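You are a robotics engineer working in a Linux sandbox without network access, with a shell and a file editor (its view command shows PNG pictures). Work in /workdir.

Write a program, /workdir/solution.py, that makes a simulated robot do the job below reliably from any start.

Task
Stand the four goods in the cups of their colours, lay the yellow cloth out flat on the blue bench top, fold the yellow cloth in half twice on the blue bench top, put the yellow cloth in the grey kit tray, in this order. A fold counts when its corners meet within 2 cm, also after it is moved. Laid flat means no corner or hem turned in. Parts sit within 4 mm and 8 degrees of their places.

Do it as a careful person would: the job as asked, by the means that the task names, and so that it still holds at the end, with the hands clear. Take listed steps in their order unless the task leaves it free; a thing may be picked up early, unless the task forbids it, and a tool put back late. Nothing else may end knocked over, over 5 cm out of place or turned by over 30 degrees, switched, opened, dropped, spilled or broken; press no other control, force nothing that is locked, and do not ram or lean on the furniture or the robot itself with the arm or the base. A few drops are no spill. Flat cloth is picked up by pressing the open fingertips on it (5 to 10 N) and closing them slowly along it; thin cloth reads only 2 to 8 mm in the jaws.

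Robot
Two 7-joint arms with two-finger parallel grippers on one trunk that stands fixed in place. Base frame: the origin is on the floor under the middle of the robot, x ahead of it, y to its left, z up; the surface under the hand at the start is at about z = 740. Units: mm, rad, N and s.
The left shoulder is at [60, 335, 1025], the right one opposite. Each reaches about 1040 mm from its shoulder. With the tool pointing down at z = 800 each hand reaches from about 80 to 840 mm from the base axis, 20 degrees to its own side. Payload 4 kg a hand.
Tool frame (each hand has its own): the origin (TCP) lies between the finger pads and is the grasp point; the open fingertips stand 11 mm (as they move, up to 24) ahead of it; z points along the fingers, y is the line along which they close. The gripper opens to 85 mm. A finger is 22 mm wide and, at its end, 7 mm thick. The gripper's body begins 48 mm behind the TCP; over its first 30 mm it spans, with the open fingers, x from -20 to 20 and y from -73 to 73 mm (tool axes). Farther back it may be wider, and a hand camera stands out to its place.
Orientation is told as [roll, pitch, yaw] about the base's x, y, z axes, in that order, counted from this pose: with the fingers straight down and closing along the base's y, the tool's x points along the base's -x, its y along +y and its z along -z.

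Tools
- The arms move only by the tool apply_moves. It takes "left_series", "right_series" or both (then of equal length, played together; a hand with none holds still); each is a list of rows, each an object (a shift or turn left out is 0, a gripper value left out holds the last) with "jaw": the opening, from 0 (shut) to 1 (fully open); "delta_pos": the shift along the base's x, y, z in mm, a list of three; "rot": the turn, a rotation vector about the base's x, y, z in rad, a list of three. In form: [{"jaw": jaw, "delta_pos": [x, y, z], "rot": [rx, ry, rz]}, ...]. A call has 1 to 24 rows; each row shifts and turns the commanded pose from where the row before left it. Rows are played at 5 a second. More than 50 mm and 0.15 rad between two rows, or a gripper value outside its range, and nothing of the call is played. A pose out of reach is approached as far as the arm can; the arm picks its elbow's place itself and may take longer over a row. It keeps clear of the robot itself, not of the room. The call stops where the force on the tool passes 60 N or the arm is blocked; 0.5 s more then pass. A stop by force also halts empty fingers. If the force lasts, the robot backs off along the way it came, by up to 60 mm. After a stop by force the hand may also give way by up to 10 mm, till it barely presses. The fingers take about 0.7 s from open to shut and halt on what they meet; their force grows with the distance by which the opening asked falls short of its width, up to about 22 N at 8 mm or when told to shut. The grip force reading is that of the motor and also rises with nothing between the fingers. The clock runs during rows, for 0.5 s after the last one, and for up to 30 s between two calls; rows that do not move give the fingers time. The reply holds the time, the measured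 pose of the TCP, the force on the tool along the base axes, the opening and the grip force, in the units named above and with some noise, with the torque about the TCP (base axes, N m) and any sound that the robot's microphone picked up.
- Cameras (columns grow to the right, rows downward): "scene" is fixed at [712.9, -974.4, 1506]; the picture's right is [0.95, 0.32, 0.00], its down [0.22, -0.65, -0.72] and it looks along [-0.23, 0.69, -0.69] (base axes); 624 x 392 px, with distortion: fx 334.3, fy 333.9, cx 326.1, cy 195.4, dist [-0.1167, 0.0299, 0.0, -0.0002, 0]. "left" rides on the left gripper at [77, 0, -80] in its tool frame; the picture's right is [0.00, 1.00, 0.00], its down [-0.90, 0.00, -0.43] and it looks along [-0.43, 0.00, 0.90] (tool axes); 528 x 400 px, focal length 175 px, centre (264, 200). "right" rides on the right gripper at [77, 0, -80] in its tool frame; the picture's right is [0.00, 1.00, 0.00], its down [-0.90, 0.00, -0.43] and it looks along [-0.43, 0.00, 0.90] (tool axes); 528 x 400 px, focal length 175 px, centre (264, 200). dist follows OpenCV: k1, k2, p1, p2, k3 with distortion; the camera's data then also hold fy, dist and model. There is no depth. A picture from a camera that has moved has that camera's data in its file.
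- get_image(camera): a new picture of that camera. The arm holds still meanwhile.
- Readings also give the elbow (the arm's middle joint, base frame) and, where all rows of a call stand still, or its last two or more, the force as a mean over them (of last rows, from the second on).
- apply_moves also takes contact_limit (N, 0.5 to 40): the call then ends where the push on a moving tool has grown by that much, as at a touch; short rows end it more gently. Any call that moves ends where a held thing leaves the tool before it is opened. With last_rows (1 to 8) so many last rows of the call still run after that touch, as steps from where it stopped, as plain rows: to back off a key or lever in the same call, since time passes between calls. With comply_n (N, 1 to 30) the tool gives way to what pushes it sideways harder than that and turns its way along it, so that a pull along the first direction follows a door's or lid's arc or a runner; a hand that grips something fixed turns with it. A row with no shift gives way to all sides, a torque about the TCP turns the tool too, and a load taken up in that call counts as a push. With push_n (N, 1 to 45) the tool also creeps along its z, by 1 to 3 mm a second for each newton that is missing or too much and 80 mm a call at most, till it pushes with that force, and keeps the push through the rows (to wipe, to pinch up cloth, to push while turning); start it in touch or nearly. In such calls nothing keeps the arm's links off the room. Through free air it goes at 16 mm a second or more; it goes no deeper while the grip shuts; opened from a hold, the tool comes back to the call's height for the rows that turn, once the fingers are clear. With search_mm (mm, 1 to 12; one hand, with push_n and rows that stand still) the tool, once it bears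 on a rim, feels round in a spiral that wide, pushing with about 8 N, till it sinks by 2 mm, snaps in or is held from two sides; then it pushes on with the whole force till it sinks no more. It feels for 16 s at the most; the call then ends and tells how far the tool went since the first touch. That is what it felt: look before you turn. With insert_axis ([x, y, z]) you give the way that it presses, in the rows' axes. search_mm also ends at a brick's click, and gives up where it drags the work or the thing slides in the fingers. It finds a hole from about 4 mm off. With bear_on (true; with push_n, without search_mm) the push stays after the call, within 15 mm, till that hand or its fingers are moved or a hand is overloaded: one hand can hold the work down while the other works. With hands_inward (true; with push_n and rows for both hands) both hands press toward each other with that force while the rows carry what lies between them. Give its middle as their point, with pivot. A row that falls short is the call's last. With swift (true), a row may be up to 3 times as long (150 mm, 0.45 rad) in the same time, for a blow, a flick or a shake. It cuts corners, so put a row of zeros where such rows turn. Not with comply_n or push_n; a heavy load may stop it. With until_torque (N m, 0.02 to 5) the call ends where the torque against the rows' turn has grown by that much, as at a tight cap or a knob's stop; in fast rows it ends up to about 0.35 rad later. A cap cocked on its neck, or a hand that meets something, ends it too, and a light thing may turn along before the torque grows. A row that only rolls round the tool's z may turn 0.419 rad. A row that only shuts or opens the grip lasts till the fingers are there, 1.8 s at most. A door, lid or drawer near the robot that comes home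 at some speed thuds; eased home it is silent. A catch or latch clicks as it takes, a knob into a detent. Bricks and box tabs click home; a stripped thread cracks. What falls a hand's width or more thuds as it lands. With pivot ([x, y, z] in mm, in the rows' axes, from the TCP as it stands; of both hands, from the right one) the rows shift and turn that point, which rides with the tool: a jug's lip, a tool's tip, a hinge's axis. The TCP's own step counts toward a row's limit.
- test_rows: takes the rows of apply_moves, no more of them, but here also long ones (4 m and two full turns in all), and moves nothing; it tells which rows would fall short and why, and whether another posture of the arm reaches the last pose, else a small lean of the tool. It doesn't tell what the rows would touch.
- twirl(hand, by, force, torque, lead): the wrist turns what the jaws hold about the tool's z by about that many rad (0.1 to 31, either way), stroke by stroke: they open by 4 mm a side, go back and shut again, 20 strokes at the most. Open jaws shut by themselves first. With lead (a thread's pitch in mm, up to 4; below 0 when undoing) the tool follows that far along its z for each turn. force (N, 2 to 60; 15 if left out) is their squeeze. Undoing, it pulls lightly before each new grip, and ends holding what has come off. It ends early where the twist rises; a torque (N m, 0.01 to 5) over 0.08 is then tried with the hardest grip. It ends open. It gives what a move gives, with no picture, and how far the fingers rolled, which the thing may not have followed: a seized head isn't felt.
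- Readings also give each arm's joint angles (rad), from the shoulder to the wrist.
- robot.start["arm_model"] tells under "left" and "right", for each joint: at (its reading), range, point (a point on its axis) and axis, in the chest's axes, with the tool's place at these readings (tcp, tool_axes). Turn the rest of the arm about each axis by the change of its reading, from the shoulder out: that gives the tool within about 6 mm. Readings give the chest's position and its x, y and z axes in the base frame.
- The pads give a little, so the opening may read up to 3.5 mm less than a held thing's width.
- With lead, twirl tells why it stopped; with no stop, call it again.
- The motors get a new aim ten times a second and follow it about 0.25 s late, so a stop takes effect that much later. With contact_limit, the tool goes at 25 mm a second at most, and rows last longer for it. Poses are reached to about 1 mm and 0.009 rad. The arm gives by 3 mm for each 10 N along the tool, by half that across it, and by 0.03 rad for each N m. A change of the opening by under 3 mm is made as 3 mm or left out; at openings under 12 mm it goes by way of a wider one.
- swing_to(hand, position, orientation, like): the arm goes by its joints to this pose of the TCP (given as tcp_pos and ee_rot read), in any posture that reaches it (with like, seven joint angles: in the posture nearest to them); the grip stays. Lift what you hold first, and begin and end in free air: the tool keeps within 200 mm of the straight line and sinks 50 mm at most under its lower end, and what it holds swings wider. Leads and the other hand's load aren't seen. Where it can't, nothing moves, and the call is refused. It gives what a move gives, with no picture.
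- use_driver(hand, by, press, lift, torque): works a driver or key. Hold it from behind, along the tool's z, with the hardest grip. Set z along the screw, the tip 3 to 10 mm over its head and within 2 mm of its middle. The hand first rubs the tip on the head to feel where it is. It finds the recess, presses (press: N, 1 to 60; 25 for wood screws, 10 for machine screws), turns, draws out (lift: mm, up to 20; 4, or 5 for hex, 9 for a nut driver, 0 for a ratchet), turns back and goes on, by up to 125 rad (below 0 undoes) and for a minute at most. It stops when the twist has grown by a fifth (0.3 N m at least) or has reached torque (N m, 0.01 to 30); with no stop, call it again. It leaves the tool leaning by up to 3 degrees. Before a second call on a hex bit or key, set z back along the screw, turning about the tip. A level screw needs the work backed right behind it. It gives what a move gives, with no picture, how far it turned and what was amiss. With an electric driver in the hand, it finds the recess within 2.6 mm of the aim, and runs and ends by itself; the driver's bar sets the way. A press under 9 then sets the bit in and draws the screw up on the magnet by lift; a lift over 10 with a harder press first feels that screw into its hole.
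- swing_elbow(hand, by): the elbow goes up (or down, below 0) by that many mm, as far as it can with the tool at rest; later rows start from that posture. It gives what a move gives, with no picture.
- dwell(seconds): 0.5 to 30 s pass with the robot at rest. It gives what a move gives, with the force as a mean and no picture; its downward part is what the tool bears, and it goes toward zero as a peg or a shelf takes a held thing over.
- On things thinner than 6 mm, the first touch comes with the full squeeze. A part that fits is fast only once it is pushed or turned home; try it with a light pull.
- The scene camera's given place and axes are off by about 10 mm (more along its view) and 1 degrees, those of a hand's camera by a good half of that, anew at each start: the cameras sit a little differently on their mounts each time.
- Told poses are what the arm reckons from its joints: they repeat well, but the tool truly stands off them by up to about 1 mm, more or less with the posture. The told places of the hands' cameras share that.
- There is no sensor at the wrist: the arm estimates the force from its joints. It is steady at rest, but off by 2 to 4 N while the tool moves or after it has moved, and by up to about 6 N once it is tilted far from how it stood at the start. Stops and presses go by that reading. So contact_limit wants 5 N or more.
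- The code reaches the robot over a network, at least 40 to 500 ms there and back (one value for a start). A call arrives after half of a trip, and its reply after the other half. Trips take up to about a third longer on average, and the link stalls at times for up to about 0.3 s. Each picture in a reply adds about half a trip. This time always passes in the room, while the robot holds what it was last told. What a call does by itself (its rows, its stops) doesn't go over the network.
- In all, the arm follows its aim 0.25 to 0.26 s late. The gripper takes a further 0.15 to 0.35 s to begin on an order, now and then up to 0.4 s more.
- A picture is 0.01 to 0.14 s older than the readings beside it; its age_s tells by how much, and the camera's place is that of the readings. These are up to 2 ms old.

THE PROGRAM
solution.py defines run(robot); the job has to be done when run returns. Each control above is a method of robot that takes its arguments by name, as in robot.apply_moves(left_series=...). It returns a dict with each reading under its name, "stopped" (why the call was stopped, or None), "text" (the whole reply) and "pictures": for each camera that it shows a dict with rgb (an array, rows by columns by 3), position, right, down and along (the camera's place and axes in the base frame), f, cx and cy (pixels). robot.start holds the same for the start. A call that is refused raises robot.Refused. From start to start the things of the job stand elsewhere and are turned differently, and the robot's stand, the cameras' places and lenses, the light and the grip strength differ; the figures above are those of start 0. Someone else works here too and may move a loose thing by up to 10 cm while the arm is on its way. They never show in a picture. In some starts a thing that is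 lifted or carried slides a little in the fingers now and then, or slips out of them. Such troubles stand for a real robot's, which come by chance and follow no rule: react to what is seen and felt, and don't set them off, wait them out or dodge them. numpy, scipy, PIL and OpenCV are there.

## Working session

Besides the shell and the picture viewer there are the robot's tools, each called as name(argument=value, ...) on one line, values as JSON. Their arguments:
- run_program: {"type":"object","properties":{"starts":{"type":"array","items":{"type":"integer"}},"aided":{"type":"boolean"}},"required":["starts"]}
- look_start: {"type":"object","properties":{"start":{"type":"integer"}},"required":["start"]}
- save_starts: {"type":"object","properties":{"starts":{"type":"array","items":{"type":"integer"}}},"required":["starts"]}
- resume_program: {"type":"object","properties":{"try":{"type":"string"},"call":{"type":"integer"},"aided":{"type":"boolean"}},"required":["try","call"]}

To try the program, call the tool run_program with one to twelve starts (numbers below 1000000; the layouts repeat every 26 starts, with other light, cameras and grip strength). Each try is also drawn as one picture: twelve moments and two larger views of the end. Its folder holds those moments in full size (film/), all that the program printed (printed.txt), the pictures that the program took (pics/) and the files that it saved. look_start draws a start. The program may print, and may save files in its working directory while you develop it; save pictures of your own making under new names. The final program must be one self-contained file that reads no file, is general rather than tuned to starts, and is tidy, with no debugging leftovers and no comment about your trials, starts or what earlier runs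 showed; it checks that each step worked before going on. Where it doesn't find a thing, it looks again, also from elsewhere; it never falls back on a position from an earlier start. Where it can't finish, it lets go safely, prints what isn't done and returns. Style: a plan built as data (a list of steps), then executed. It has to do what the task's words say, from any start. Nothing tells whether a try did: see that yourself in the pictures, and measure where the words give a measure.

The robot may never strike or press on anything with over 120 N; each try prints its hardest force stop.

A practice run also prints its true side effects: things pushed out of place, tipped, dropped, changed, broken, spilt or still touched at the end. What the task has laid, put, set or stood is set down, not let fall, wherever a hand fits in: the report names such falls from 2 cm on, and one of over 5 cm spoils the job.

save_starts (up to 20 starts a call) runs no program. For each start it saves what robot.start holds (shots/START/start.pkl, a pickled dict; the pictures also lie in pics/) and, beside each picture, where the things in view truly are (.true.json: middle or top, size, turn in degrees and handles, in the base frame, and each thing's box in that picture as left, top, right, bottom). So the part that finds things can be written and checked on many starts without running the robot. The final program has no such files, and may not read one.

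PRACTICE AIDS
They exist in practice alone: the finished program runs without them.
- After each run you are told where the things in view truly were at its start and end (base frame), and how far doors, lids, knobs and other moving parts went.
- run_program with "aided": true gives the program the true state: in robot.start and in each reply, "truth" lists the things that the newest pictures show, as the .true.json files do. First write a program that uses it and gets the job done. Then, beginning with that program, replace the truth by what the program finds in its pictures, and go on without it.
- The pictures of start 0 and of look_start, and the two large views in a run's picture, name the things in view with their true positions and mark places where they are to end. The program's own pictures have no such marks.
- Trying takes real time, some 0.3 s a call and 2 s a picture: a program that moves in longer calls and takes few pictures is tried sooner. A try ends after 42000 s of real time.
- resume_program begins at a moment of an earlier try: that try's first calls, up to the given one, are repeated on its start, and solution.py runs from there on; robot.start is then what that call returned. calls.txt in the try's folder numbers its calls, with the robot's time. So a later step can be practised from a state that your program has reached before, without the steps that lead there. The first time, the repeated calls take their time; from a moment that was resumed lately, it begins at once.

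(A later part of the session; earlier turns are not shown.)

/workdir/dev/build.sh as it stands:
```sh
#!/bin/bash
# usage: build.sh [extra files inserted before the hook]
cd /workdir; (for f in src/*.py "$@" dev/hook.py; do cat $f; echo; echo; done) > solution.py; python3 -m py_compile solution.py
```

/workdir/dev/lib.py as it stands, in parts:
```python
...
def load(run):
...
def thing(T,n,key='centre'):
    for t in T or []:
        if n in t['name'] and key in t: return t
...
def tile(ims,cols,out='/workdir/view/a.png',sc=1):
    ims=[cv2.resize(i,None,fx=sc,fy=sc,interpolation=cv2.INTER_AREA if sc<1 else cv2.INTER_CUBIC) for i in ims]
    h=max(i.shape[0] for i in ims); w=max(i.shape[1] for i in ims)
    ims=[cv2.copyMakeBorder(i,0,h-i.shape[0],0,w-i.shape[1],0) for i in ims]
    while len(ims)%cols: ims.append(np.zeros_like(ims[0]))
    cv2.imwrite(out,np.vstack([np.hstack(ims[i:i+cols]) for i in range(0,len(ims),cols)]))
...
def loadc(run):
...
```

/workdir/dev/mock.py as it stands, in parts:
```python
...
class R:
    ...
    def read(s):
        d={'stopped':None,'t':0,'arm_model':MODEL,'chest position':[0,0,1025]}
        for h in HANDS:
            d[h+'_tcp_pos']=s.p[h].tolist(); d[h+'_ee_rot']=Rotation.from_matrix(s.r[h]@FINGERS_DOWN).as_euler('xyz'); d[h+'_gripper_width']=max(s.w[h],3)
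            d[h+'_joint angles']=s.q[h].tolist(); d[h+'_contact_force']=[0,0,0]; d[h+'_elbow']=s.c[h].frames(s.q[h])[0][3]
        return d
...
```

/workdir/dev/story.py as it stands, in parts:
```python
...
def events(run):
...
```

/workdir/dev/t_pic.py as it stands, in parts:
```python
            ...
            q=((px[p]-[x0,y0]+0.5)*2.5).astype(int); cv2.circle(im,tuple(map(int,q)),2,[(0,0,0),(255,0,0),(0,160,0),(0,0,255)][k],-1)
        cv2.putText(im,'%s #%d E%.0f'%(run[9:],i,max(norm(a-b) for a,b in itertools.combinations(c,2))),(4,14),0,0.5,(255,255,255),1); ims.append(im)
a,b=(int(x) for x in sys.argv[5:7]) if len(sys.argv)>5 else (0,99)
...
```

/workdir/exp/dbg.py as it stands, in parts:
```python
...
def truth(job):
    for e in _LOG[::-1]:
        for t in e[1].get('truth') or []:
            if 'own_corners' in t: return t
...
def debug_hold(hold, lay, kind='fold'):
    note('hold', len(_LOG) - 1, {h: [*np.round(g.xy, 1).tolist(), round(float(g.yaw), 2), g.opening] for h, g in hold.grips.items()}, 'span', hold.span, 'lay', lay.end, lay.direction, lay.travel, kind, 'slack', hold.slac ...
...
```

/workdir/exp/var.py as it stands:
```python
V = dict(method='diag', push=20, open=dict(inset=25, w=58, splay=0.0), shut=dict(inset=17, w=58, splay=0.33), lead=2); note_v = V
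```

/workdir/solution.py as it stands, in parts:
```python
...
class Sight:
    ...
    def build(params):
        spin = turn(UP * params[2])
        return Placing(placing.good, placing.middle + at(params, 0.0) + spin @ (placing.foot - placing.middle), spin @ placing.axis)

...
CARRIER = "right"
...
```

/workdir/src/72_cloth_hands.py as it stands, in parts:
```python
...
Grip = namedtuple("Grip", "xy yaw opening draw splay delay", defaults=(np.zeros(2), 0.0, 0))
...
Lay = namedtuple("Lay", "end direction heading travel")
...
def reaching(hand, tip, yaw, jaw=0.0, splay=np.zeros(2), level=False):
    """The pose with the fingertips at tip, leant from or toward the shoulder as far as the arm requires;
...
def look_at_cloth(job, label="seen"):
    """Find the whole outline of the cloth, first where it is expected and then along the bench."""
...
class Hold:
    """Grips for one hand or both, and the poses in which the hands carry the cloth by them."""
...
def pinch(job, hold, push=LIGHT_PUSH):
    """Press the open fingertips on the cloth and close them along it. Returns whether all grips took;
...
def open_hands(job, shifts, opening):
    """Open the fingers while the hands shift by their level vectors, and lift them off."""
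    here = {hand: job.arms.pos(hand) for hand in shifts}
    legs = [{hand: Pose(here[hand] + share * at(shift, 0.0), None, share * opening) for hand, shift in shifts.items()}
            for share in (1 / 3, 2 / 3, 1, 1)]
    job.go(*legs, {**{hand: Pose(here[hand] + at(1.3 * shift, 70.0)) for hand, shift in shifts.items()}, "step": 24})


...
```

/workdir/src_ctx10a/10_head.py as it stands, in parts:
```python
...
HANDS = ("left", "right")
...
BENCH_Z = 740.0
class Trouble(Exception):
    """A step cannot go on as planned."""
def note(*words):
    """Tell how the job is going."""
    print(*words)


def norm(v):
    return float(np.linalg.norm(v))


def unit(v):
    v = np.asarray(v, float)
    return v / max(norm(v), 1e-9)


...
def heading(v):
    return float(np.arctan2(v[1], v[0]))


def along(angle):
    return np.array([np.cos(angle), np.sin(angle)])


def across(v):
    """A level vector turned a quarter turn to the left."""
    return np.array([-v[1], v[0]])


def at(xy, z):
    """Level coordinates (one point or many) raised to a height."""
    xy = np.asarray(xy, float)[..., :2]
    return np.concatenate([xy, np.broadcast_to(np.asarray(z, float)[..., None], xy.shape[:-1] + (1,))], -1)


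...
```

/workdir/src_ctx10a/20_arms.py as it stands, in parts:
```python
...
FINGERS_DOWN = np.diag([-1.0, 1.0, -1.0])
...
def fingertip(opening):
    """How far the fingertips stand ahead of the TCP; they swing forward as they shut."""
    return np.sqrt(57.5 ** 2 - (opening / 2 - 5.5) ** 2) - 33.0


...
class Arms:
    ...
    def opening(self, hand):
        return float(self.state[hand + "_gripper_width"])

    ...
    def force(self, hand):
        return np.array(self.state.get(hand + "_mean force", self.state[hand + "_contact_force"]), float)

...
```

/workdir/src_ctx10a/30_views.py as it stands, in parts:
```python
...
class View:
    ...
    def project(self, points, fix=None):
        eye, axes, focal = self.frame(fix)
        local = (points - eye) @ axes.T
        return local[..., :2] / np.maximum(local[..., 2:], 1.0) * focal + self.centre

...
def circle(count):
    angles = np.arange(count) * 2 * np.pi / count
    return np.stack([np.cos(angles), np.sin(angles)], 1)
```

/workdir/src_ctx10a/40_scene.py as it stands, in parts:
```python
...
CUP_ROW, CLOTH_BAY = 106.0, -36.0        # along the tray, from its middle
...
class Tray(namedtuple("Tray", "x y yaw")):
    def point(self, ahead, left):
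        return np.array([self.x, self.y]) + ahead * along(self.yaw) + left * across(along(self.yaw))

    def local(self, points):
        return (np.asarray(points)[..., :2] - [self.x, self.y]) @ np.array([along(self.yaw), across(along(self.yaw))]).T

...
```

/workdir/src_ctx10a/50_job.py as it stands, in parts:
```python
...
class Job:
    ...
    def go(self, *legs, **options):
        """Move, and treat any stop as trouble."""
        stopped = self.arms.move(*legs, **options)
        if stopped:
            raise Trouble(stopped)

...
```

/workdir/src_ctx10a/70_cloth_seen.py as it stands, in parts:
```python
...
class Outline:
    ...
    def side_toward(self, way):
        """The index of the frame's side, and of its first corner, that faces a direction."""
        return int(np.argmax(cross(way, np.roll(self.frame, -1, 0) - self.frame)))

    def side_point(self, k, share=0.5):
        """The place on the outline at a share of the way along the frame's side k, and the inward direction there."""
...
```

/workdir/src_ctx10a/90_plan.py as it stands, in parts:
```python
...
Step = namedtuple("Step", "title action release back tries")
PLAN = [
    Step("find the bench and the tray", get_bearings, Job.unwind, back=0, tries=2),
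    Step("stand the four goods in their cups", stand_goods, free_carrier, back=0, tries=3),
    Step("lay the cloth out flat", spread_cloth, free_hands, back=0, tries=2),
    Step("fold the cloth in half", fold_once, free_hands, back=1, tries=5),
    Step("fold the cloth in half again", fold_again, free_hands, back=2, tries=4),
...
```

```bash
cd /workdir && cat > dev/t50.py <<'EOF'
# per fold 2: distance of each corner from the open-side fingertip along the cloth, per call
import sys,re,glob; sys.path.insert(0,'/workdir/dev'); from lib import *
def C(e):
    t=thing(e[1].get('truth'),'cloth','own_corners')
    return np.array(t['own_corners']) if t else None
def err(c): return max(norm(a-b) for a,b in itertools.combinations(c,2))
def tip(s,h):
    R=Rotation.from_euler('xyz',s[h+'_ee_rot']).as_matrix()@FINGERS_DOWN
    return np.array(s[h+'_tcp_pos'])+R[:,2]*fingertip(s[h+'_gripper_width'])
for d in sorted(glob.glob(f'/workdir/runs/{sys.argv[1]}_start*')):
    run=os.path.basename(d); L=pickle.load(open(d+'/log.pkl','rb')); txt=open(d+'/dbg.txt').read()
    for m in re.finditer(r"## hold (\d+) (\{.*?\}) span (\S+) lay \[(.*?)\] \[(.*?)\] (\d+) fold slack",txt):
        if float(m[3])>200: continue
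        i=int(m[1]); m2=re.search(r'## folded call (\d+)',txt[m.end():])
        if not m2: continue
        k=int(m2[1]); g=eval(m[2],{'np':np}); c0=C(L[i]); c1=C(L[k]); dd=np.array(m[5].split(),float)
        G={h:np.array(v[:2]) for h,v in g.items()}; op=min(G,key=lambda h:norm(G[h]-c0.mean(0)[:2])); ot=HANDS[op=='left']
        pairs=sorted(itertools.combinations(range(4),2),key=lambda p:norm(c0[p[0]]-c0[p[1]]))[:2]
        pairs=sorted(pairs,key=lambda p:(c0[list(p),:2].mean(0))@dd)[::-1]
        # which layer is on top: from fold 1 = the one that lay nearer the robot... use the final heights
        lo,hi=pairs; lo=sorted(lo,key=lambda q:c1[q,2]-c0[q,2]*0.3); hi=sorted(hi,key=lambda q:-c1[q,2]-c0[q,2])
        adj=lambda a,b:(a-b)%4 in(1,3)
        if not adj(lo[0],hi[0]): lo=lo[::-1]
        order=[lo[0],lo[1],hi[1],hi[0]]; last=None
        print(run[4:],op,g[op][3])
        for n in range(i,k):
            s=L[n][1]; c=C(L[n])
            if c is None or 'right_tcp_pos' not in s: continue
            if s[op+'_gripper_width']>18 and last is not None: continue
            if last is not None and np.abs(c-last).max()<2: continue
            last=c
            if s[op+'_gripper_width']>18: a,b=at(G[op],742.),at(G[ot],742.); off=g[op][3]/2
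            else: a,b=tip(s,op),tip(s,ot); off=0
            e=unit(a-b); out=[]
            for q in order:
                r=c[q]-a; v=r@e; out.append('(%3.0f,%3.0f)'%(norm(r-v*e)-off,v))
            print('  ',n,'w%4.1f,%4.1f z%3.0f'%(s[op+'_gripper_width'],s[ot+'_gripper_width'],a[2]-740),*out,'z',(c[order,2]-740).astype(int),'E%.0f'%err(c))
EOF
python dev/t50.py 048
```

```text
start76 left 38.0
   195 w37.6,38.0 z  2 (138, 21) (135, 13) (132, 20) (130, 21) z [ 2  1  3 11] E308
   198 w 4.8, 4.8 z  2 (139, 28) (137, 21) (140, 23) (137, 21) z [ 2  1  3 11] E279
   201 w 4.8, 3.2 z158 (135, 28) (139, 18) (143, 23) (139, 14) z [25 20 16 20] E35
   202 w 4.8, 3.6 z 10 (120, 34) (136, 20) (142, 28) (142, 17) z [11  4  6 15] E28
start77 left 38.0
   223 w38.1,38.4 z  2 (142, 19) (139, 16) (140, 15) (135, 19) z [ 5  3  1 12] E319
   228 w 3.1, 7.6 z  2 (142, 26) (142, 23) (144, 20) (140, 21) z [ 4  2  1 12] E286
   231 w 2.8, 3.1 z157 (140, 29) (146, 24) (145, 27) (134, 26) z [18 11 13 29] E55
   232 w 2.8, 3.1 z158 (139, 29) (146, 25) (146, 26) (134, 26) z [19 12 13 28] E44
   233 w 2.8, 3.1 z158 (140, 28) (145, 24) (145, 26) (134, 25) z [19 13 13 27] E45
   234 w 2.8, 3.1 z157 (141, 30) (145, 25) (145, 28) (133, 27) z [20 15 12 24] E42
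   235 w 2.8, 3.6 z 10 (127, 34) (141, 26) (147, 27) (142, 22) z [ 1  1  4 15] E24
start78 left 58.0
   172 w58.3,58.0 z  2 (128, 26) (135, 18) (124, 17) (132, 19) z [9 1 1 2] E325
   177 w11.6, 6.1 z  2 (134, 27) (140, 24) (127, 20) (135, 22) z [10  1  1  2] E275
   180 w10.4, 3.2 z145 (132, 22) (144, 15) (128, 19) (133, 22) z [17  4 18 14] E47
   181 w10.1, 3.2 z101 (111, 29) (123, 23) (115, 25) (118, 29) z [1 1 2 3] E23
   183 w10.1, 3.2 z 76 (109, 30) (126, 23) (115, 26) (119, 30) z [1 1 3 5] E23
   185 w10.1, 3.2 z 38 (117, 30) (137, 23) (125, 25) (130, 29) z [1 1 3 6] E22
   187 w10.1, 3.2 z 11 (126, 28) (142, 21) (129, 23) (136, 26) z [1 1 4 7] E17
   188 w10.1,10.4 z 11 (126, 29) (142, 22) (129, 24) (135, 28) z [1 1 4 8] E17
start78 left 38.0
   332 w38.0,38.0 z  2 (136, 23) (142, 14) (135, 12) (138, 21) z [1 1 1 4] E318
   335 w 3.6, 5.5 z  2 (138, 26) (147, 16) (139, 19) (141, 28) z [1 1 1 4] E288
   338 w 2.9, 4.4 z155 (139, 18) (141, 19) (143, 10) (140, 27) z [19 14 12 15] E27
   339 w 2.9, 3.6 z  9 (115, 25) (131, 22) (140, 14) (139, 28) z [5 3 1 3] E28
start79 right 38.0
   337 w38.0,38.3 z  2 (139, 26) (140, 21) (137, 24) (133, 26) z [7 1 1 2] E315
   344 w 4.0, 4.0 z  2 (142, 31) (143, 26) (143, 25) (138, 27) z [8 1 1 2] E287
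   347 w 3.6, 4.0 z152 (143, 28) (140, 24) (144, 22) (136, 22) z [10 12  8 16] E21
   348 w 3.6, 4.0 z 10 (126, 40) (142, 28) (144, 31) (141, 28) z [1 2 4 5] E20
start81 right 38.0
   213 w38.5,38.5 z  2 (140, 23) (138, 17) (140, 19) (131, 22) z [ 1  1  1 15] E318
   216 w 4.7, 3.1 z  2 (141, 24) (141, 20) (143, 24) (134, 27) z [ 1  1  1 14] E284
   219 w 3.9, 3.1 z 56 (133, 24) (131, 21) (140, 13) (126, 19) z [ 1  1  1 14] E250
   221 w 2.9, 3.1 z152 (142, 23) (143, 18) (143, 21) (129, 31) z [13 12  9 23] E44
   222 w 2.9, 3.1 z 11 (128, 30) (138, 23) (141, 28) (135, 33) z [ 1  2  1 15] E17
start82 right 58.0
   377 w58.3,58.0 z  2 (128, 23) (133, 19) (122, 20) (125, 22) z [ 6  6  9 12] E316
   382 w10.7, 4.1 z  2 (134, 22) (139, 23) (129, 22) (130, 25) z [ 6  5  9 12] E269
   385 w 3.5, 3.5 z142 (130, 22) (139, 15) (121, 19) (122, 27) z [12  4 23 22] E52
   386 w 3.5, 4.1 z 11 (118, 32) (142, 20) (121, 31) (124, 35) z [ 1  1 12 16] E28
start84 left 58.0
   261 w58.5,58.5 z  2 (129, 21) (130, 15) (129, 14) (128, 17) z [8 1 1 2] E316
   266 w 3.9, 3.1 z  2 (128, 25) (129, 20) (131, 21) (128, 23) z [8 1 1 2] E260
   269 w 3.9, 3.1 z146 (128, 24) (130, 15) (133, 18) (129, 17) z [20 16 13 17] E28
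   270 w 3.9, 3.1 z146 (128, 24) (129, 15) (133, 19) (130, 18) z [18 16 13 16] E28
   271 w 3.9, 3.1 z145 (128, 25) (130, 15) (132, 18) (129, 18) z [20 16 13 16] E28
   272 w 3.9, 3.1 z101 (115, 25) (120, 17) (125, 22) (126, 21) z [1 2 1 1] E19
   274 w 3.9, 3.1 z 12 (122, 27) (128, 20) (131, 22) (133, 21) z [1 7 8 9] E15
start85 right 58.0
   352 w58.4,58.4 z  2 (125, 21) (130, 19) (127, 22) (125, 24) z [16  1  6  7] E315
   355 w 4.9, 6.3 z  2 (125, 31) (131, 30) (133, 21) (132, 24) z [14  1  6  6] E264
   358 w 3.8, 5.2 z140 (122, 24) (132, 30) (127, 31) (125, 34) z [25 10 12 14] E47
   359 w 3.8, 5.2 z107 (107, 27) (115, 37) (118, 36) (122, 37) z [1 2 4 3] E46
   361 w 3.8, 4.9 z 64 ( 92, 27) (114, 38) (120, 36) (124, 37) z [1 3 4 5] E43
   363 w 3.8, 4.9 z 11 ( 98, 27) (121, 38) (130, 31) (130, 32) z [1 3 5 7] E33
start86 right 38.0
   182 w37.7,38.4 z  2 (138, 23) (139, 20) (138, 25) (132, 24) z [3 1 3 6] E315
   189 w 6.9, 5.6 z  2 (142, 24) (143, 22) (145, 22) (138, 20) z [4 1 4 9] E288
   192 w 4.3, 3.2 z153 (141, 17) (146, 16) (148, 19) (140, 14) z [12  7  5 13] E22
   193 w 4.3, 3.2 z 66 (118, 30) (130, 23) (135, 25) (129, 23) z [1 5 9 9] E26
   195 w 4.3, 3.2 z 11 (131, 32) (144, 22) (148, 28) (141, 25) z [ 2  6 10 10] E19
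start86 right 58.0
   361 w58.4,58.4 z  2 (133, 19) (128, 13) (127, 23) (121, 27) z [9 5 1 3] E317
   366 w 4.3, 4.3 z  2 (132, 22) (129, 17) (137, 19) (128, 24) z [10  6  1  3] E269
   369 w 3.6, 4.1 z115 (114, 31) (115, 27) (126, 18) (121, 23) z [7 5 1 4] E95
   371 w 3.6, 4.1 z143 (130, 27) (131, 20) (139, 18) (123, 26) z [13 12  3 19] E25
   372 w 3.6, 4.1 z 65 (111, 33) (118, 26) (128, 28) (115, 34) z [1 1 2 7] E21
   374 w 3.6, 4.1 z 12 (125, 31) (130, 23) (138, 26) (126, 31) z [1 1 5 9] E14
start87 left 58.0
   238 w58.2,58.2 z  2 (133, 22) (130, 24) (123, 24) (127,  8) z [1 2 1 4] E318
   241 w 6.1, 9.3 z  2 (135, 29) (132, 30) (127, 30) (132, 15) z [2 2 1 3] E267
   244 w 4.8, 6.4 z146 (132, 32) (121, 31) (123, 30) (134, 17) z [19 28 23 13] E30
   245 w 4.8, 6.4 z  9 (121, 43) (106, 45) (126, 35) (130, 26) z [1 5 2 1] E31
start87 left 38.0
   385 w38.1,38.1 z  2 (138, 20) (140, 16) (133, 13) (136, 20) z [4 5 1 6] E314
   391 w 8.3, 8.0 z  2 (137, 31) (142, 29) (141, 16) (144, 24) z [5 6 1 7] E286
   394 w 3.2, 2.6 z139 (134, 26) (137, 30) (138, 16) (137, 18) z [5 2 1 7] E43
   395 w 3.2, 2.6 z139 (135, 26) (138, 29) (139, 15) (137, 17) z [5 2 1 7] E49
   396 w 3.2, 2.6 z154 (137, 24) (143, 25) (144, 18) (137, 15) z [18 12 10 19] E48
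   397 w 3.2, 1.9 z 82 (115, 32) (126, 33) (135, 23) (126, 27) z [ 1  1  1 13] E28
   400 w 3.2, 1.9 z 27 (123, 35) (138, 32) (144, 20) (139, 23) z [ 1  1  1 18] E28
   402 w 3.2, 1.9 z 13 (130, 33) (145, 29) (145, 18) (141, 21) z [ 1  1  3 17] E23
   403 w10.2, 9.9 z 13 (135, 33) (150, 30) (150, 19) (144, 22) z [ 1  1  3 18] E23
```

```bash
cd /workdir && python - <<'EOF'
import sys,re,glob; sys.path.insert(0,'/workdir/dev'); from lib import *
ims=[]
for d in sorted(glob.glob('/workdir/runs/048_start*')):
    run=os.path.basename(d); txt=open(d+'/dbg.txt').read(); I=[int(i) for i in re.findall(r'## pic tray (\d+)',txt)]
    if not I: continue
    L,cams,V,b,t=loadc(run)
    for i in I:
        v=[v for v in V if v.i<=i][-1]; tr=thing(v.truth,'cloth','own_corners'); c=np.array(tr['own_corners'])
        im=bgr(v); px=v.project(c)
        for k,p in enumerate(np.argsort(c[:,2])): cv2.circle(im,tuple(map(int,px[p])),1,[(0,0,0),(255,0,0),(0,160,0),(0,0,255)][k],-1)
        cv2.putText(im,'%s #%d E%.0f'%(run[9:],i,max(norm(a-b) for a,b in itertools.combinations(c,2))),(104,14),0,0.5,(255,255,255),1); ims.append(im[:300,100:])
tile(ims,3,sc=1.1)
EOF
```

```text
(no output)
```

View /workdir/view/a.png

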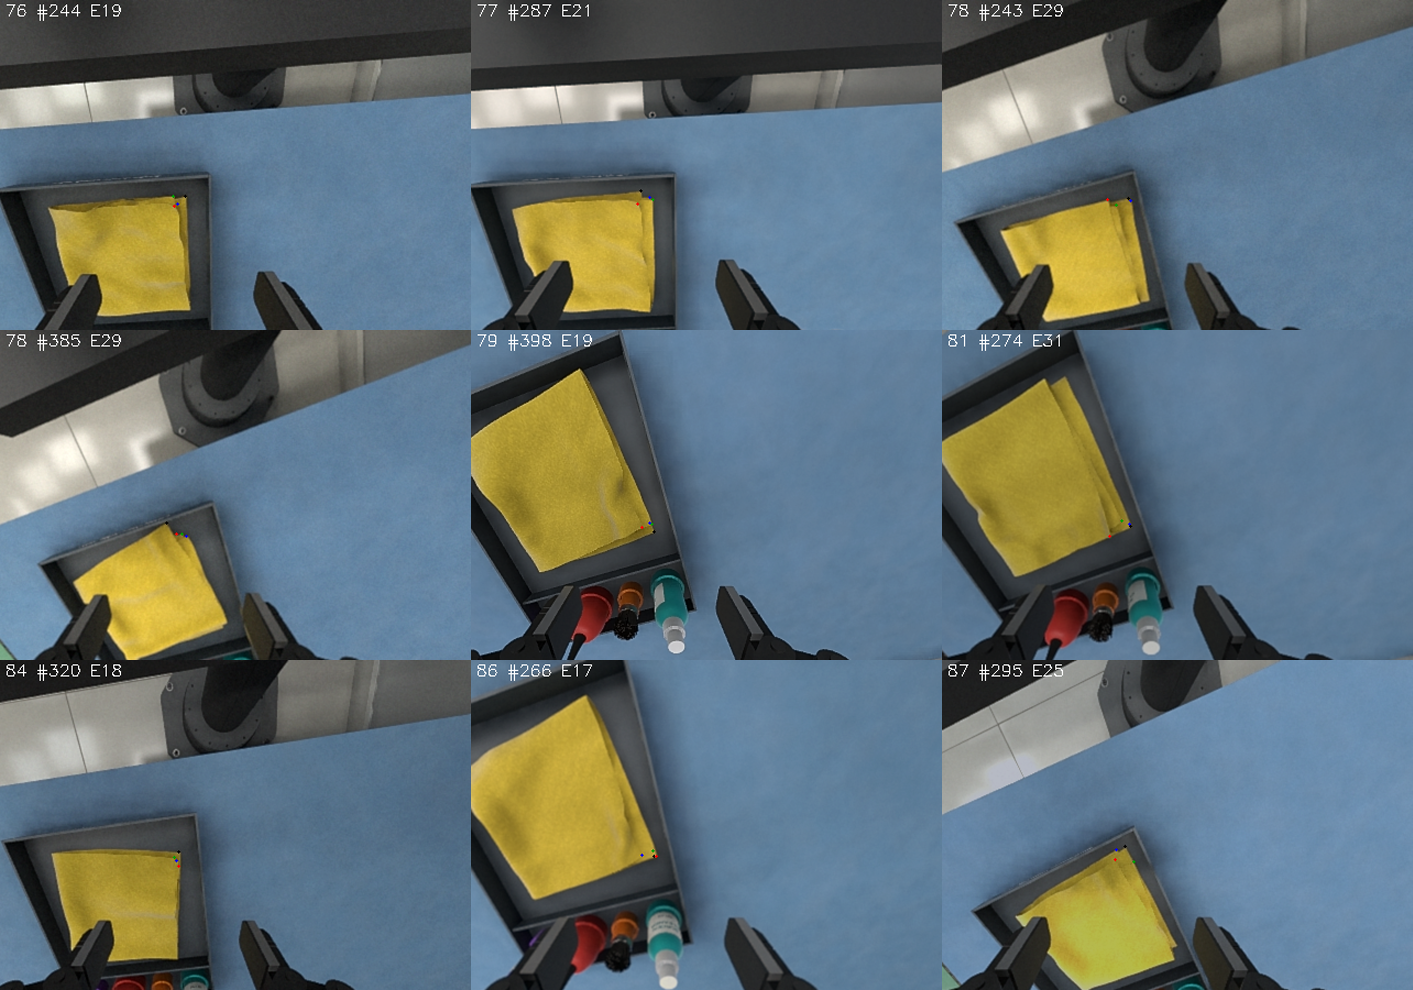

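```bash
cd /workdir; cat > dev/t51.py <<'EOF'
# corner heights: flat, after fold 1 (which is on top), plus the history of each corner's height
import sys,re,glob; sys.path.insert(0,'/workdir/dev'); from story import *
for pat in sys.argv[1:]:
  for d in sorted(glob.glob(f'/workdir/runs/{pat}_start*')):
    E=events(os.path.basename(d))
    for i,e in enumerate(E):
        if e['label']=='folded' and e['o'] and 0.45<e['o'].spread and e['c'] is not None and 'd' in e:
            c0,c1=E[i-1]['c'],e['c']; g=e['grips']; ln=unit(np.array(g['left'][:2])-g['right'][:2]); mid=np.mean([v[:2] for v in g.values()],0)
            top=((c0[:,:2]-mid)@across(ln))*np.sign(e['d']@across(along(0.35)))<0
            order=sorted(range(4),key=lambda q:(top[q],(c0[q,:2]-mid)@ln))
            u=-(c1[:,:2]-c1[:,:2].mean(0))@e['d']; v=np.abs((c1[:,:2]-c1[:,:2].mean(0))@across(e['d']))
            print(d[-2:],'flat z',(c0[order,2]-740).astype(int),'u',np.abs((c0[order,:2]-mid)@across(ln)).astype(int),'| folded z',(c1[order,2]-740).astype(int),'top-bot du',(u[order[2:]]-u[order[:2]]).astype(int),'dv',(v[order[2:]]-v[order[:2]]).astype(int),e['jaws'],'|',''.join(x['kind'][0] for x in E[max(0,i-5):i]))
EOF
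python dev/t51.py 048 027
```

```text
76 flat z [3 1 3 8] u [153 156 159 151] | folded z [ 1  3  2 11] top-bot du [7 0] dv [ 3 -1] [3.2, 2.3] | leeet
76 flat z [1 1 1 1] u [152 152 149 156] | folded z [ 6 11  6 10] top-bot du [4 8] dv [-6  4] [2.9, 2.9] | eletg
77 flat z [1 2 3 8] u [157 159 157 150] | folded z [ 3  1  5 12] top-bot du [2 3] dv [ 2 -4] [2.5, 3.1] | bgtet
78 flat z [1 2 8 1] u [156 158 157 156] | folded z [1 1 9 2] top-bot du [8 2] dv [-7  8] [4.4, 2.5] | letet
78 flat z [11  4  1  1] u [155 156 154 159] | folded z [1 1 1 4] top-bot du [9 8] dv [-5  3] [4.0, 2.9] | ltetg
79 flat z [7 6 1 1] u [155 156 160 158] | folded z [1 1 7 2] top-bot du [4 1] dv [ 0 -4] [2.9, 2.9] | tettg
81 flat z [ 2  8  1 11] u [157 154 156 160] | folded z [ 1  1  1 15] top-bot du [6 2] dv [ 2 -9] [2.9, 2.9] | tetgb
82 flat z [1 1 2 8] u [157 154 155 158] | folded z [ 6  9  6 12] top-bot du [3 1] dv [-4  2] [2.9, 2.3] | bgtet
84 flat z [12  1  3  1] u [154 159 156 155] | folded z [1 1 8 2] top-bot du [5 3] dv [-1  0] [2.7, 2.3] | gbgtt
85 flat z [ 3  1 11  3] u [154 154 156 160] | folded z [ 1  6 16  7] top-bot du [2 2] dv [-5 -1] [4.5, 3.8] | ttgbg
86 flat z [5 1 1 1] u [153 155 160 154] | folded z [1 3 3 6] top-bot du [ 3 -1] dv [ 0 -5] [3.2, 3.2] | tletg
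86 flat z [1 2 4 3] u [153 151 155 157] | folded z [5 1 9 3] top-bot du [5 3] dv [ 4 -5] [2.8, 2.8] | lettt
87 flat z [1 1 1 1] u [155 152 158 158] | folded z [1 4 2 1] top-bot du [ 2 15] dv [-2 -4] [4.5, 5.1] | lelet
87 flat z [1 3 1 6] u [155 156 155 155] | folded z [5 1 4 6] top-bot du [3 7] dv [-2  3] [4.5, 2.6] | eetet
64 flat z [4 1 3 1] u [153 159 160 157] | folded z [1 7 6 6] top-bot du [7 0] dv [ 0 -3] [3.0, 4.8] | gbtet
64 flat z [1 1 5 7] u [153 155 158 152] | folded z [ 2  6  7 14] top-bot du [28  1] dv [-1  0] [3.0, 4.8] | letgb
65 flat z [1 5 7 1] u [132 156 153 159] | folded z [13  1 18  2] top-bot du [26  2] dv [2 2] [3.4, 3.0] | tgbgg
66 flat z [1 3 1 6] u [153 157 160 158] | folded z [ 6  1  7 10] top-bot du [6 1] dv [-2 -2] [3.2, 3.2] | eletg
66 flat z [ 1 10  7  7] u [157 152 157 155] | folded z [ 1  1 12 12] top-bot du [2 0] dv [ 1 -7] [2.9, 2.9] | etgbg
67 flat z [5 7 1 5] u [155 152 158 156] | folded z [1 2 4 9] top-bot du [15  1] dv [16 -7] [2.6, 2.9] | eetgb
67 flat z [4 1 8 4] u [158 153 151 154] | folded z [ 4 11 11 20] top-bot du [ 6 14] dv [-11  11] [2.9, 2.9] | tletg
69 flat z [ 5 14  1  1] u [157 149 151 158] | folded z [ 1  1  5 11] top-bot du [1 0] dv [-6  0] [3.9, 2.7] | ettgb
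70 flat z [ 1  4 10  1] u [154 158 157 156] | folded z [ 1  1 13  4] top-bot du [3 1] dv [-3  1] [2.9, 2.9] | gtetg
71 flat z [1 7 7 5] u [157 153 156 158] | folded z [ 3  1  8 14] top-bot du [4 3] dv [-5  0] [2.4, 2.7] | ettgg
72 flat z [11  1  6  1] u [155 157 154 159] | folded z [1 1 8 4] top-bot du [1 4] dv [-2  2] [2.9, 2.9] | tleet
72 flat z [1 1 3 9] u [152 156 156 154] | folded z [ 1  1  4 12] top-bot du [7 2] dv [ 4 -5] [2.9, 2.3] | tettt
73 flat z [1 5 5 1] u [154 156 157 157] | folded z [1 1 6 6] top-bot du [3 1] dv [ 2 -2] [2.8, 2.8] | leetg
73 flat z [1 1 2 1] u [154 151 158 157] | folded z [1 5 5 6] top-bot du [6 2] dv [-2 -2] [3.6, 2.8] | ltlet
74 flat z [ 1  1  6 11] u [156 154 155 154] | folded z [ 3  4 10 12] top-bot du [0 2] dv [  3 -13] [2.6, 3.2] | tlett
74 flat z [10  1  1  1] u [153 154 148 156] | folded z [1 1 3 2] top-bot du [3 1] dv [-7  0] [2.9, 2.9] | leetg
75 flat z [1 7 5 5] u [154 154 153 155] | folded z [1 1 8 6] top-bot du [2 4] dv [-6  3] [2.9, 2.1] | stlee
75 flat z [4 7 8 7] u [160 154 152 155] | folded z [ 1  1 11  7] top-bot du [3 3] dv [-10   2] [2.9, 2.9] | ttgbg
```

```bash
cd /workdir && cat exp/r4.py exp/r5.py; cat dev/vp.sh dev/mkstate.py; head -c 600 exp/state.py; echo; sed -n 1,60p exp/s1.py; grep -n "TRAY_\|CLOTH_BAY\|CUP_ROW" src/40_scene.py | head
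```

```text
_EXTRA = dict(cloth_place=np.array([520.0, 40.0]), missed_folds=0, crease=np.array([-0.34, 0.94]), load=None)
def first_tip(job):
    look_at_cloth(job); lift = next_lift(job, [], 0, None); debug_hold(lift.hold, lift.lay, lift.kind)
    if pinch(job, lift.hold): hang_and_lay(job, lift.hold, lift.lay, lift.length, 12.0)
    free_hands(job); look_at_cloth(job)
PLAN[:] = [Step('look', look_at_cloth, free_hands, 0, 1)] + [s._replace(tries=1) for s in PLAN[4:6]] + [Step('tip', first_tip, free_hands, 0, 1)]
_EXTRA = dict(cloth_place=np.array([520.0, 40.0]), missed_folds=0, crease=None, load=None)
def corners(job): return np.array(truth(job)['own_corners'])
def iron(job):
    look_at_cloth(job)
    c = corners(job); k = int(np.argmax(c[:, 2])); xy = c[k, :2]; inward = unit(job.cloth.middle - xy)
    job.shift(with_parked({'left': overhead(xy, 150)})); job.look('left')
    out = []
    for depth, push, rows, slide in ((8, 25.0, 3, 0), (8, 25.0, 24, 0), (20, 25.0, 3, 0), (45, 4.0, 3, 50)):
        hand, poses = start_stroke(job, [xy + depth * inward, xy + (depth - 10) * inward], push)
        if rows > 3:
            job.go({hand: Pose(), 'rows': 3}, push_n=push, bear_on=True); job.arms.call('dwell', seconds=20)
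        if slide: job.go({hand: Pose(job.arms.pos(hand) + 2 * UP)}, {hand: Pose(job.arms.pos(hand) + 2 * UP - at(slide * inward, 0)), 'step': 8})
        a = corners(job)[k]
        job.go({hand: Pose(job.arms.pos(hand) + 40 * UP)}, {'rows': 5})
        note('res', depth, push, rows, 'pressed', a, 'free', corners(job)[k], corners(job)[0])
    job.shift(with_parked({'left': overhead(xy, 150)})); job.look('left')
PLAN[:] = [Step('iron', iron, free_hands, 0, 1)]
#!/bin/bash
# usage: vp.sh push w allow tilt "more" : symmetric along-edge pinch variant
cd /workdir; dev/var.sh "dict(method='grav', push=$1, length=157-$2/2, open=dict(kind='pinch', inset=15, w=$2, allow=-$3, splay=0.15, tilt=$4), shut=dict(kind='pinch', inset=15, w=$2, allow=-$3, splay=0.15, tilt=$4), $5)"
# usage: mkstate.py RUN... -> exp/state.py (job state for resume_program; chosen by matching the wrist camera's lens)
import sys; sys.path.insert(0,'/workdir/dev'); from lib import *
S=[]
for run in sys.argv[1:]:
    L,cams,V,b,t=loadc(run)
    v=[v for v in V if v.hand=='right'][-1] if any(v.hand=='right' for v in V) else None
    tr=[thing(v.truth,'kit tray') for v in V if thing(v.truth,'kit tray')]
    if tr: t=Tray(tr[-1]['centre'][0],tr[-1]['centre'][1],np.radians(tr[-1]['yaw']+90))
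    S.append(dict(run=run,cams={h:{k:np.asarray(x).tolist() for k,x in vars(c).items()} for h,c in cams.items()},bench=list(map(float,b)),tray=list(map(float,t))))
open('/workdir/exp/state.py','w').write(f'_STATES = {S!r}\n'+'''
def _resume(self, robot):
    self.robot, self.arms, self.views = robot, Arms(robot), []
    if 'left_tcp_pos' not in robot.start: self.arms.call('dwell', seconds=0.5)
    def gap(s):
        return sum(norm(Camera(pics[h], self.arms.pos(h)).mount - s['cams'][h]['mount']) for h in pics)
    pics = {h: robot.get_image(camera=h)['pictures'][h] for h in HANDS} if len(_STATES) > 1 else {}
    s = min(_STATES, key=gap); note('state of', s['run'], [round(gap(s), 2) for s in _STATES])
    self.cameras = {}
    for h in HANDS:
        self.cameras[h] = Camera.__new__(Camera); vars(self.cameras[h]).update({k: np.array(x, np.float32 if k == 'gain' else float) for k, x in s['cams'][h].items()})
    self.bench, self.tray = Bench(*s['bench']), Tray(*s['tray'])
    self.goods, self.seated, self.lost, self.heap = {}, set(GOODS), set(), np.zeros((0, 3))
    set_tray(self, self.tray)
    for k, x in globals().get('_EXTRA', {}).items(): setattr(self, k, x)
Job.__init__ = _resume
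''')
_STATES = [{'run': '027_start72', 'cams': {'left': {'mount': [-1.1231299999999944, -35.65522999999992, -104.54955000000011], 'fix': [3.241330930069707, 4.637897969095412, 5.730388388747496, 0.002007366579147971, -0.0042667916167606285, 0.00599380382553805, -0.0004895131332093265], 'gain': [1.0232558250427246, 1.0086956024169922, 1.0070922374725342]}, 'right': {'mount': [0.8458200000000341, -35.77775999999992, -104.73203000000011], 'fix': [4.210247152755585, 1.6214963750423756, -7.050585674729787, -0.002998876631029882, -0.002449424020452082, 0.002338081333858073, -0.004048521047373479], 'gain'
# stow experiments from a twice-folded cloth (crease toward -x)
def low_look(job, xy, yaw, hand, distance=115, pitch=-0.7):
    rot = tool(yaw, pitch)
    cam = at(xy - distance * along(yaw), BENCH_Z)
    pose = Pose(cam - rot @ np.array([77.0, 0, -80]), rot, JAW_MAX)
    pose = pose._replace(pos=pose.pos + UP * (BENCH_Z + 22 - hand_corners(pose)[:, 2].min()))
    debug('low look', hand, ease(hand, pose.pos, pose.rot), clearance(job, [pose]), (pose.pos + rot @ np.array([77.0, 0, -80]))[2] - 740, (pose.pos + rot[:, 2] * 11)[2] - 740)
    if ease(hand, pose.pos, pose.rot) > 0 and clearance(job, [pose]) > 0:
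        job.shift({**with_parked({hand: pose}), hand: pose._replace(pos=pose.pos + 110 * UP)}); job.go({hand: pose}, {}); job.look(hand)
        return True
def tell(job, label):
    c = corners(job)[job.order]; m = c.mean(0)
    OUT.append('%s ERR %.0f  %s top %.0f' % (label, spread4(job), ' '.join('%.0f,%.0f,%.0f' % (*(p - m)[:2], p[2] - 740) for p in c), truth(job)['top_z'] - 740))
def stow1(job):
    arms = job.arms
    job.order = np.arange(4); job.cloth_place = np.array([556.0, -20.0]); job.crease = np.array([-1.0, 0.0])
    look_at_cloth(job); tell(job, 'start')
    o = job.cloth
    if V.get('looks'):
        low_look(job, o.frame[o.corner_toward(np.array([-1.0, 1.0]))], -np.pi / 2, 'left')
        low_look(job, o.frame[o.corner_toward(np.array([1.0, -1.0]))], np.pi / 2 - 0.3, 'right')
    entry = along(job.tray.yaw - np.pi / 2); bay = job.tray.point(CLOTH_BAY, 0)
    k = o.side_toward(job.crease); edge, inward = o.side_point(k)
    angle = wrap(heading(entry) - heading(-inward))
    goal = bay - V.get('before', 250) * entry
    yaw = V.get('yaw', 1.0)
    first, last = (reaching('left', at(xy, BENCH_Z + 7), y, 70.0, level=True) for xy, y in ((o.middle, yaw), (goal, yaw + angle)))
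    approach(job, {'left': first})
    job.go({'left': Pose(), 'rows': 3}, push_n=V.get('press', 5.0)); tell(job, 'pressed')
    job.go({'left': Pose(last.pos + arms.pos('left') - first.pos, last.rot), 'step': 15}, push_n=V.get('press', 5.0)); tell(job, 'turned')
    job.go({'left': Pose(arms.pos('left') + 60 * UP)})
    job.cloth_place, job.crease = goal, entry
    look_at_cloth(job); tell(job, 'lifted')
    if V.get('looks2'): o = job.cloth; low_look(job, o.side_point(o.side_toward(np.array([1.0, 0])))[0], np.pi, 'left') or low_look(job, o.side_point(o.side_toward(np.array([0, 1.0])))[0] + [40, 0], -np.pi / 2, 'left')
    if V.get('stop'): return
    stow2(job)
def stow2(job):
    arms = job.arms
    entry = along(job.tray.yaw - np.pi / 2); bay = job.tray.point(CLOTH_BAY, 0)
    if not hasattr(job, 'cloth'):
        job.order = np.arange(4); job.cloth_place = bay - 250 * entry; look_at_cloth(job); tell(job, 'start')
    o = job.cloth
    edge, inward = o.side_point(o.side_toward(entry))
    w, bite, push = V.get('w', 50.0), V.get('bite', 25.0), V.get('push', 7.0)
    yaw = heading(-inward) + np.pi / 2
    grip = Grip(edge + (bite - w / 2) * inward, yaw, w, w / 2 * inward)
    hold = Hold({'right': grip})
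    opened = hold.open_poses(V.get('z0', 12)); spy = o.frame[o.corner_toward(-along(job.tray.yaw) + entry)]
    approach(job, opened)
    if push:
        job.go({'right': Pose(), 'rows': 2}, push_n=push)
        arms.move(*({'right': Pose(arms.pos('right') + s * at(grip.draw, 0.0), None, (1 - s) * w)} for s in (0.25, 0.5, 0.75, 1, 1, 1)), push_n=push)
    else:
        here = arms.pos('right')
        job.go(*({'right': Pose(here + s * at(grip.draw, 0.0) + UP * (fingertip((1 - s) * w) - fingertip(w)), None, (1 - s) * w)} for s in (0.25, 0.5, 0.75, 1, 1, 1)))
    tell(job, 'gripped %.1f z%.0f' % (arms.opening('right'), arms.tip('right')[2] - 740)); job.look('right')
    start = arms.tip('right')[:2]; yaw = heading(entry) + np.pi / 2
    high, tilt, end = V.get('high', 60), V.get('tilt', 0.7), V.get('end', 60)
    def leg(xy, z, t, step=20): return {'right': reaching('right', at(xy, BENCH_Z + z), yaw, 0.0, -t * entry), 'step': step}
    job.go(leg(start + 15 * entry, 30, 0.2 * tilt), leg(bay - 135 * entry, high, V.get('mid', 0.6) * tilt)); tell(job, 'raised'); job.look('right')
3:TRAY_HALF = np.array([143.0, 108.0])     # along and across the tray
4:TRAY_FLOOR_Z, TRAY_RIM_Z, CUP_RIM_Z = BENCH_Z + 4, BENCH_Z + 30, BENCH_Z + 24
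5:CUP_ROW, CLOTH_BAY = 106.0, -36.0        # along the tray, from its middle
19:        over = np.abs(self.local(points)) - TRAY_HALF
23:        return self.point(CUP_ROW, CUPS[colour][0])
59:                middle = a - step * CUPS[first][0] - CUP_ROW * ahead
112:    pixels = view.project(at(offsets + tray[:2], TRAY_RIM_Z - 4)).astype(np.float32)
```

```bash
cd /workdir && cat > exp/s2.py <<'EOF'
# stow variants
def corners(job): return np.array(truth(job)['own_corners'])
def err4(c): return max(norm(a - b) for a, b in itertools.combinations(c, 2))
def tell(job, label):
    c = corners(job); en = along(job.tray.yaw - np.pi / 2); m = c.mean(0)[:2]
    if label == 'start': job.order = np.argsort(c[:, 2])
    note('res', '%-8s w%4.1f E%2.0f' % (label, job.arms.opening('right'), err4(c)), ' '.join('(%3.0f,%3.0f,%2.0f)' % (-(p[:2] - m) @ en, (p[:2] - m) @ across(en), p[2] - 740) for p in c[job.order]),
         'top %.0f' % (truth(job)['top_z'] - 740), 'at', job.tray.local(m).round(), 'F', job.arms.force('right').round())
def stow_moves(job, V):
    bay, entry = job.tray.point(CLOTH_BAY, 0), along(job.tray.yaw - np.pi / 2)
    tell(job, 'start')
    edge, inward = job.cloth.side_point(job.cloth.side_toward(entry))
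    if V['grip'] == 'scoop':
        w = V['bite'] + 20; yaw = job.tray.yaw
        grip = Grip(edge + (V['bite'] - w / 2) * inward, heading(-inward) + np.pi / 2, w, w / 2 * inward); ahead = V['bite']
    else:
        yaw = job.tray.yaw - np.pi / 2
        grip = Grip(edge + V['bite'] * inward, heading(-inward), V['w']); ahead = V['bite']
    hold = Hold({CARRIER: grip})
    debug_hold(hold, Lay(bay, entry, 0, 0), "stow")
    if not pinch(job, hold, V['push']): raise Trouble("the fingers missed the cloth")
    tell(job, 'gripped')
    end = bay + (85 - ahead) * entry
    def leg(xy, height, tilt, step=20): return {CARRIER: reaching(CARRIER, at(xy, BENCH_Z + height), yaw, 0.0, -tilt * entry), "step": step}
    t = V['tilt']; length = 157 - ahead
    if V['way'] == 'tow':
        job.go(leg(hold.middle + 15 * entry, 30, 0.2 * t), leg(bay - 135 * entry, 100, 0.6 * t), leg(bay - 60 * entry, 100, t)); tell(job, 'raised')
        job.go(leg(end - 25 * entry, 40, t), leg(end, 24, t, 12)); tell(job, 'towed')
    else:
        job.go(leg(hold.middle + 15 * entry, 30, 0.2 * t), leg(bay - 160 * entry, length + 25, 0.6 * t), leg(bay - 70 * entry, length + 20, t)); tell(job, 'raised')
        job.go(leg(end - 0.6 * length * entry, 0.8 * length, t), leg(end - 25 * entry, 45, t), leg(end, 24, t, 12)); tell(job, 'towed')
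    if V['low'] < 24:
        job.go({**leg(end, V['low'], t, 5)}, {}); tell(job, 'low')
    open_hands(job, {CARRIER: (V['open'] / 2 + 2) * entry if V['grip'] == 'scoop' else 0 * entry}, V['open']); tell(job, 'free')
EOF
cat > exp/r6.py <<'EOF'
_EXTRA = dict(cloth_place=np.array([520.0, 40.0]), missed_folds=0, crease=None, load=None)
def trial(job):
    job.cloth_place = job.tray.point(CLOTH_BAY, 0) - 250 * along(job.tray.yaw - np.pi / 2); look_at_cloth(job)
    stow_moves(job, V)
PLAN[:] = [Step('trial', trial, free_hands, 0, 1)]
EOF
cat > dev/vs.sh <<'EOF'
#!/bin/bash
cd /workdir; echo "V = {**dict(grip='scoop', bite=42.0, w=58.0, push=16.0, tilt=0.0, way='tow', low=12, open=30.0), **dict($1)}" > exp/var.py; dev/build.sh exp/dbg.py exp/state.py exp/var.py exp/s2.py exp/r6.py
EOF
cat > dev/rs.sh <<'EOF'
#!/bin/bash
cd /workdir; d=$(ls -d runs/* | tail -1); echo $d; grep -h "## res\|Could not\|Error\|error" $d/dbg.txt | cut -c8-
EOF
chmod +x dev/vs.sh dev/rs.sh; dev/vs.sh ""
```

```text
(no output)
```

resume_program(try="040_start72", call=189, aided=true)

```text
start 72: the program ran to its end; ended at 438 s after 14 calls; force stops 0; side effects: none; picture: runs/049_start72/film.png
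truly, at the start (base frame, mm): teal spray bottle middle [552.0, -98.0, 794.0], turned 58.0 degrees; orange keyboard brush middle [649.0, -198.0, 779.0], turned 40.0 degrees; red air blower middle [716.0, -110.0, 796.0], turned -22.0 degrees; purple swab tube middle [446.0, -132.0, 786.0], turned 47.0 degrees; yellow cloth middle [496.0, 139.0, 764.0], its own corners [[451.0, 137.0, 741.0], [500.0, 55.0, 741.0], [439.0, 90.0, 762.0], [564.0, 252.0, 742.0]], 21% lying open; blue bench top top [605.0, -55.0, 740.0], turned -90.0 degrees; grey kit tray top [479.0, -345.0, 744.0], turned -90.0 degrees; grey kit tray middle [515.0, -345.0, 755.0], turned -90.0 degrees
truly, at the end (base frame, mm): teal spray bottle middle [622.0, -265.0, 798.0], turned 38.0 degrees; orange keyboard brush middle [622.0, -317.0, 783.0], turned 28.0 degrees; red air blower middle [622.0, -370.0, 800.0], turned 117.0 degrees; purple swab tube middle [622.0, -426.0, 790.0], turned 10.0 degrees; yellow cloth middle [477.0, -347.0, 749.0], its own corners [[543.0, -265.0, 752.0], [543.0, -272.0, 753.0], [552.0, -273.0, 757.0], [547.0, -267.0, 752.0]], 26% lying open; blue bench top top [605.0, -55.0, 740.0], turned -90.0 degrees; grey kit tray top [479.0, -345.0, 744.0], turned -90.0 degrees; grey kit tray middle [515.0, -345.0, 755.0], turned -90.0 degrees; red scrap tray middle [585.0, -820.0, 754.0], turned -90.0 degrees
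```

```bash
cd /workdir && dev/rs.sh
```

```text
runs/049_start72
start    w85.2 E14 (  4, -5, 7) ( -9, -0, 8) (  4, -1, 9) (  2,  7,14) top 22 at [ 40. 323.] F [-1. -1. -0.]
gripped  w 3.6 E14 (  3, -5, 5) ( -8,  1, 5) (  3, -2, 7) (  1,  7,11) top 34 at [ 42. 319.] F [ 1. -6. 18.]
raised   w 3.6 E13 (  4, -3, 1) ( -6,  3, 2) (  1, -4, 4) (  1,  4, 7) top 116 at [ 28. 150.] F [-1.  1.  2.]
towed    w 3.6 E11 (  4, -2,12) (  2,  1,12) ( -3, -4,12) ( -2,  6,16) top 50 at [30. 81.] F [-1. -1. -0.]
low      w 3.6 E11 (  4, -2,12) (  2,  1,12) ( -2, -4,12) ( -3,  6,16) top 40 at [30. 78.] F [-1. -2.  1.]
free     w30.4 E13 (  4, -3,12) (  2,  1,12) ( -3, -3,13) ( -4,  6,17) top 29 at [31. 76.] F [ 1. -2.  0.]
```

```bash
cd /workdir && dev/vs.sh "grip='along', bite=24.0, w=58.0, push=20.0, way='hang', low=12, open=50.0"
```

```text
(no output)
```

resume_program(try="040_start72", call=189, aided=true)

```text
start 72: the program ran to its end; ended at 437 s after 10 calls; force stops 0; side effects: none; picture: runs/050_start72/film.png
truly, at the start (base frame, mm): teal spray bottle middle [552.0, -98.0, 794.0], turned 58.0 degrees; orange keyboard brush middle [649.0, -198.0, 779.0], turned 40.0 degrees; red air blower middle [716.0, -110.0, 796.0], turned -22.0 degrees; purple swab tube middle [446.0, -132.0, 786.0], turned 47.0 degrees; yellow cloth middle [496.0, 139.0, 764.0], its own corners [[451.0, 137.0, 741.0], [500.0, 55.0, 741.0], [439.0, 90.0, 762.0], [564.0, 252.0, 742.0]], 21% lying open; blue bench top top [605.0, -55.0, 740.0], turned -90.0 degrees; grey kit tray top [479.0, -345.0, 744.0], turned -90.0 degrees; grey kit tray middle [515.0, -345.0, 755.0], turned -90.0 degrees
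truly, at the end (base frame, mm): teal spray bottle middle [622.0, -265.0, 798.0], turned 38.0 degrees; orange keyboard brush middle [622.0, -317.0, 783.0], turned 28.0 degrees; red air blower middle [622.0, -370.0, 800.0], turned 117.0 degrees; purple swab tube middle [622.0, -426.0, 790.0], turned 10.0 degrees; yellow cloth middle [473.0, -354.0, 756.0], its own corners [[539.0, -287.0, 745.0], [538.0, -285.0, 746.0], [552.0, -282.0, 745.0], [474.0, -287.0, 745.0]], 22% lying open; blue bench top top [605.0, -55.0, 740.0], turned -90.0 degrees; grey kit tray top [479.0, -345.0, 744.0], turned -90.0 degrees; grey kit tray middle [515.0, -345.0, 755.0], turned -90.0 degrees; red scrap tray middle [585.0, -820.0, 754.0], turned -90.0 degrees
```

```bash
cd /workdir && dev/rs.sh; dev/vs.sh "way='hang', low=9"
```

```text
runs/050_start72
start    w85.2 E14 (  4, -5, 7) ( -9, -0, 8) (  4, -1, 9) (  2,  7,14) top 22 at [ 40. 323.] F [-1. -1. -0.]
gripped  w 9.6 E15 (  4, -4, 4) ( -3,  0, 4) (  3, -2, 6) ( -5,  6, 9) top 28 at [ 42. 319.] F [-1. -0. 21.]
raised   w 4.0 E54 (  4,  3,38) ( -7,-29,18) (  4,  9,43) ( -1, 18,44) top 165 at [ -8. 126.] F [ 0. -0. -1.]
towed    w 4.0 E78 ( -0, 14, 5) (  1,-52, 5) (  2, 12, 6) ( -3, 26, 7) top 51 at [10. 60.] F [-0. -1. -0.]
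low      w 4.0 E78 (  0, 14, 5) ( -0,-52, 5) (  2, 13, 6) ( -3, 26, 7) top 46 at [ 9. 56.] F [-0. -1.  4.]
free     w50.1 E78 ( -2, 13, 5) ( -2,-52, 5) (  0, 12, 6) (  3, 26, 5) top 40 at [11. 60.] F [ 2. -1. -0.]
```

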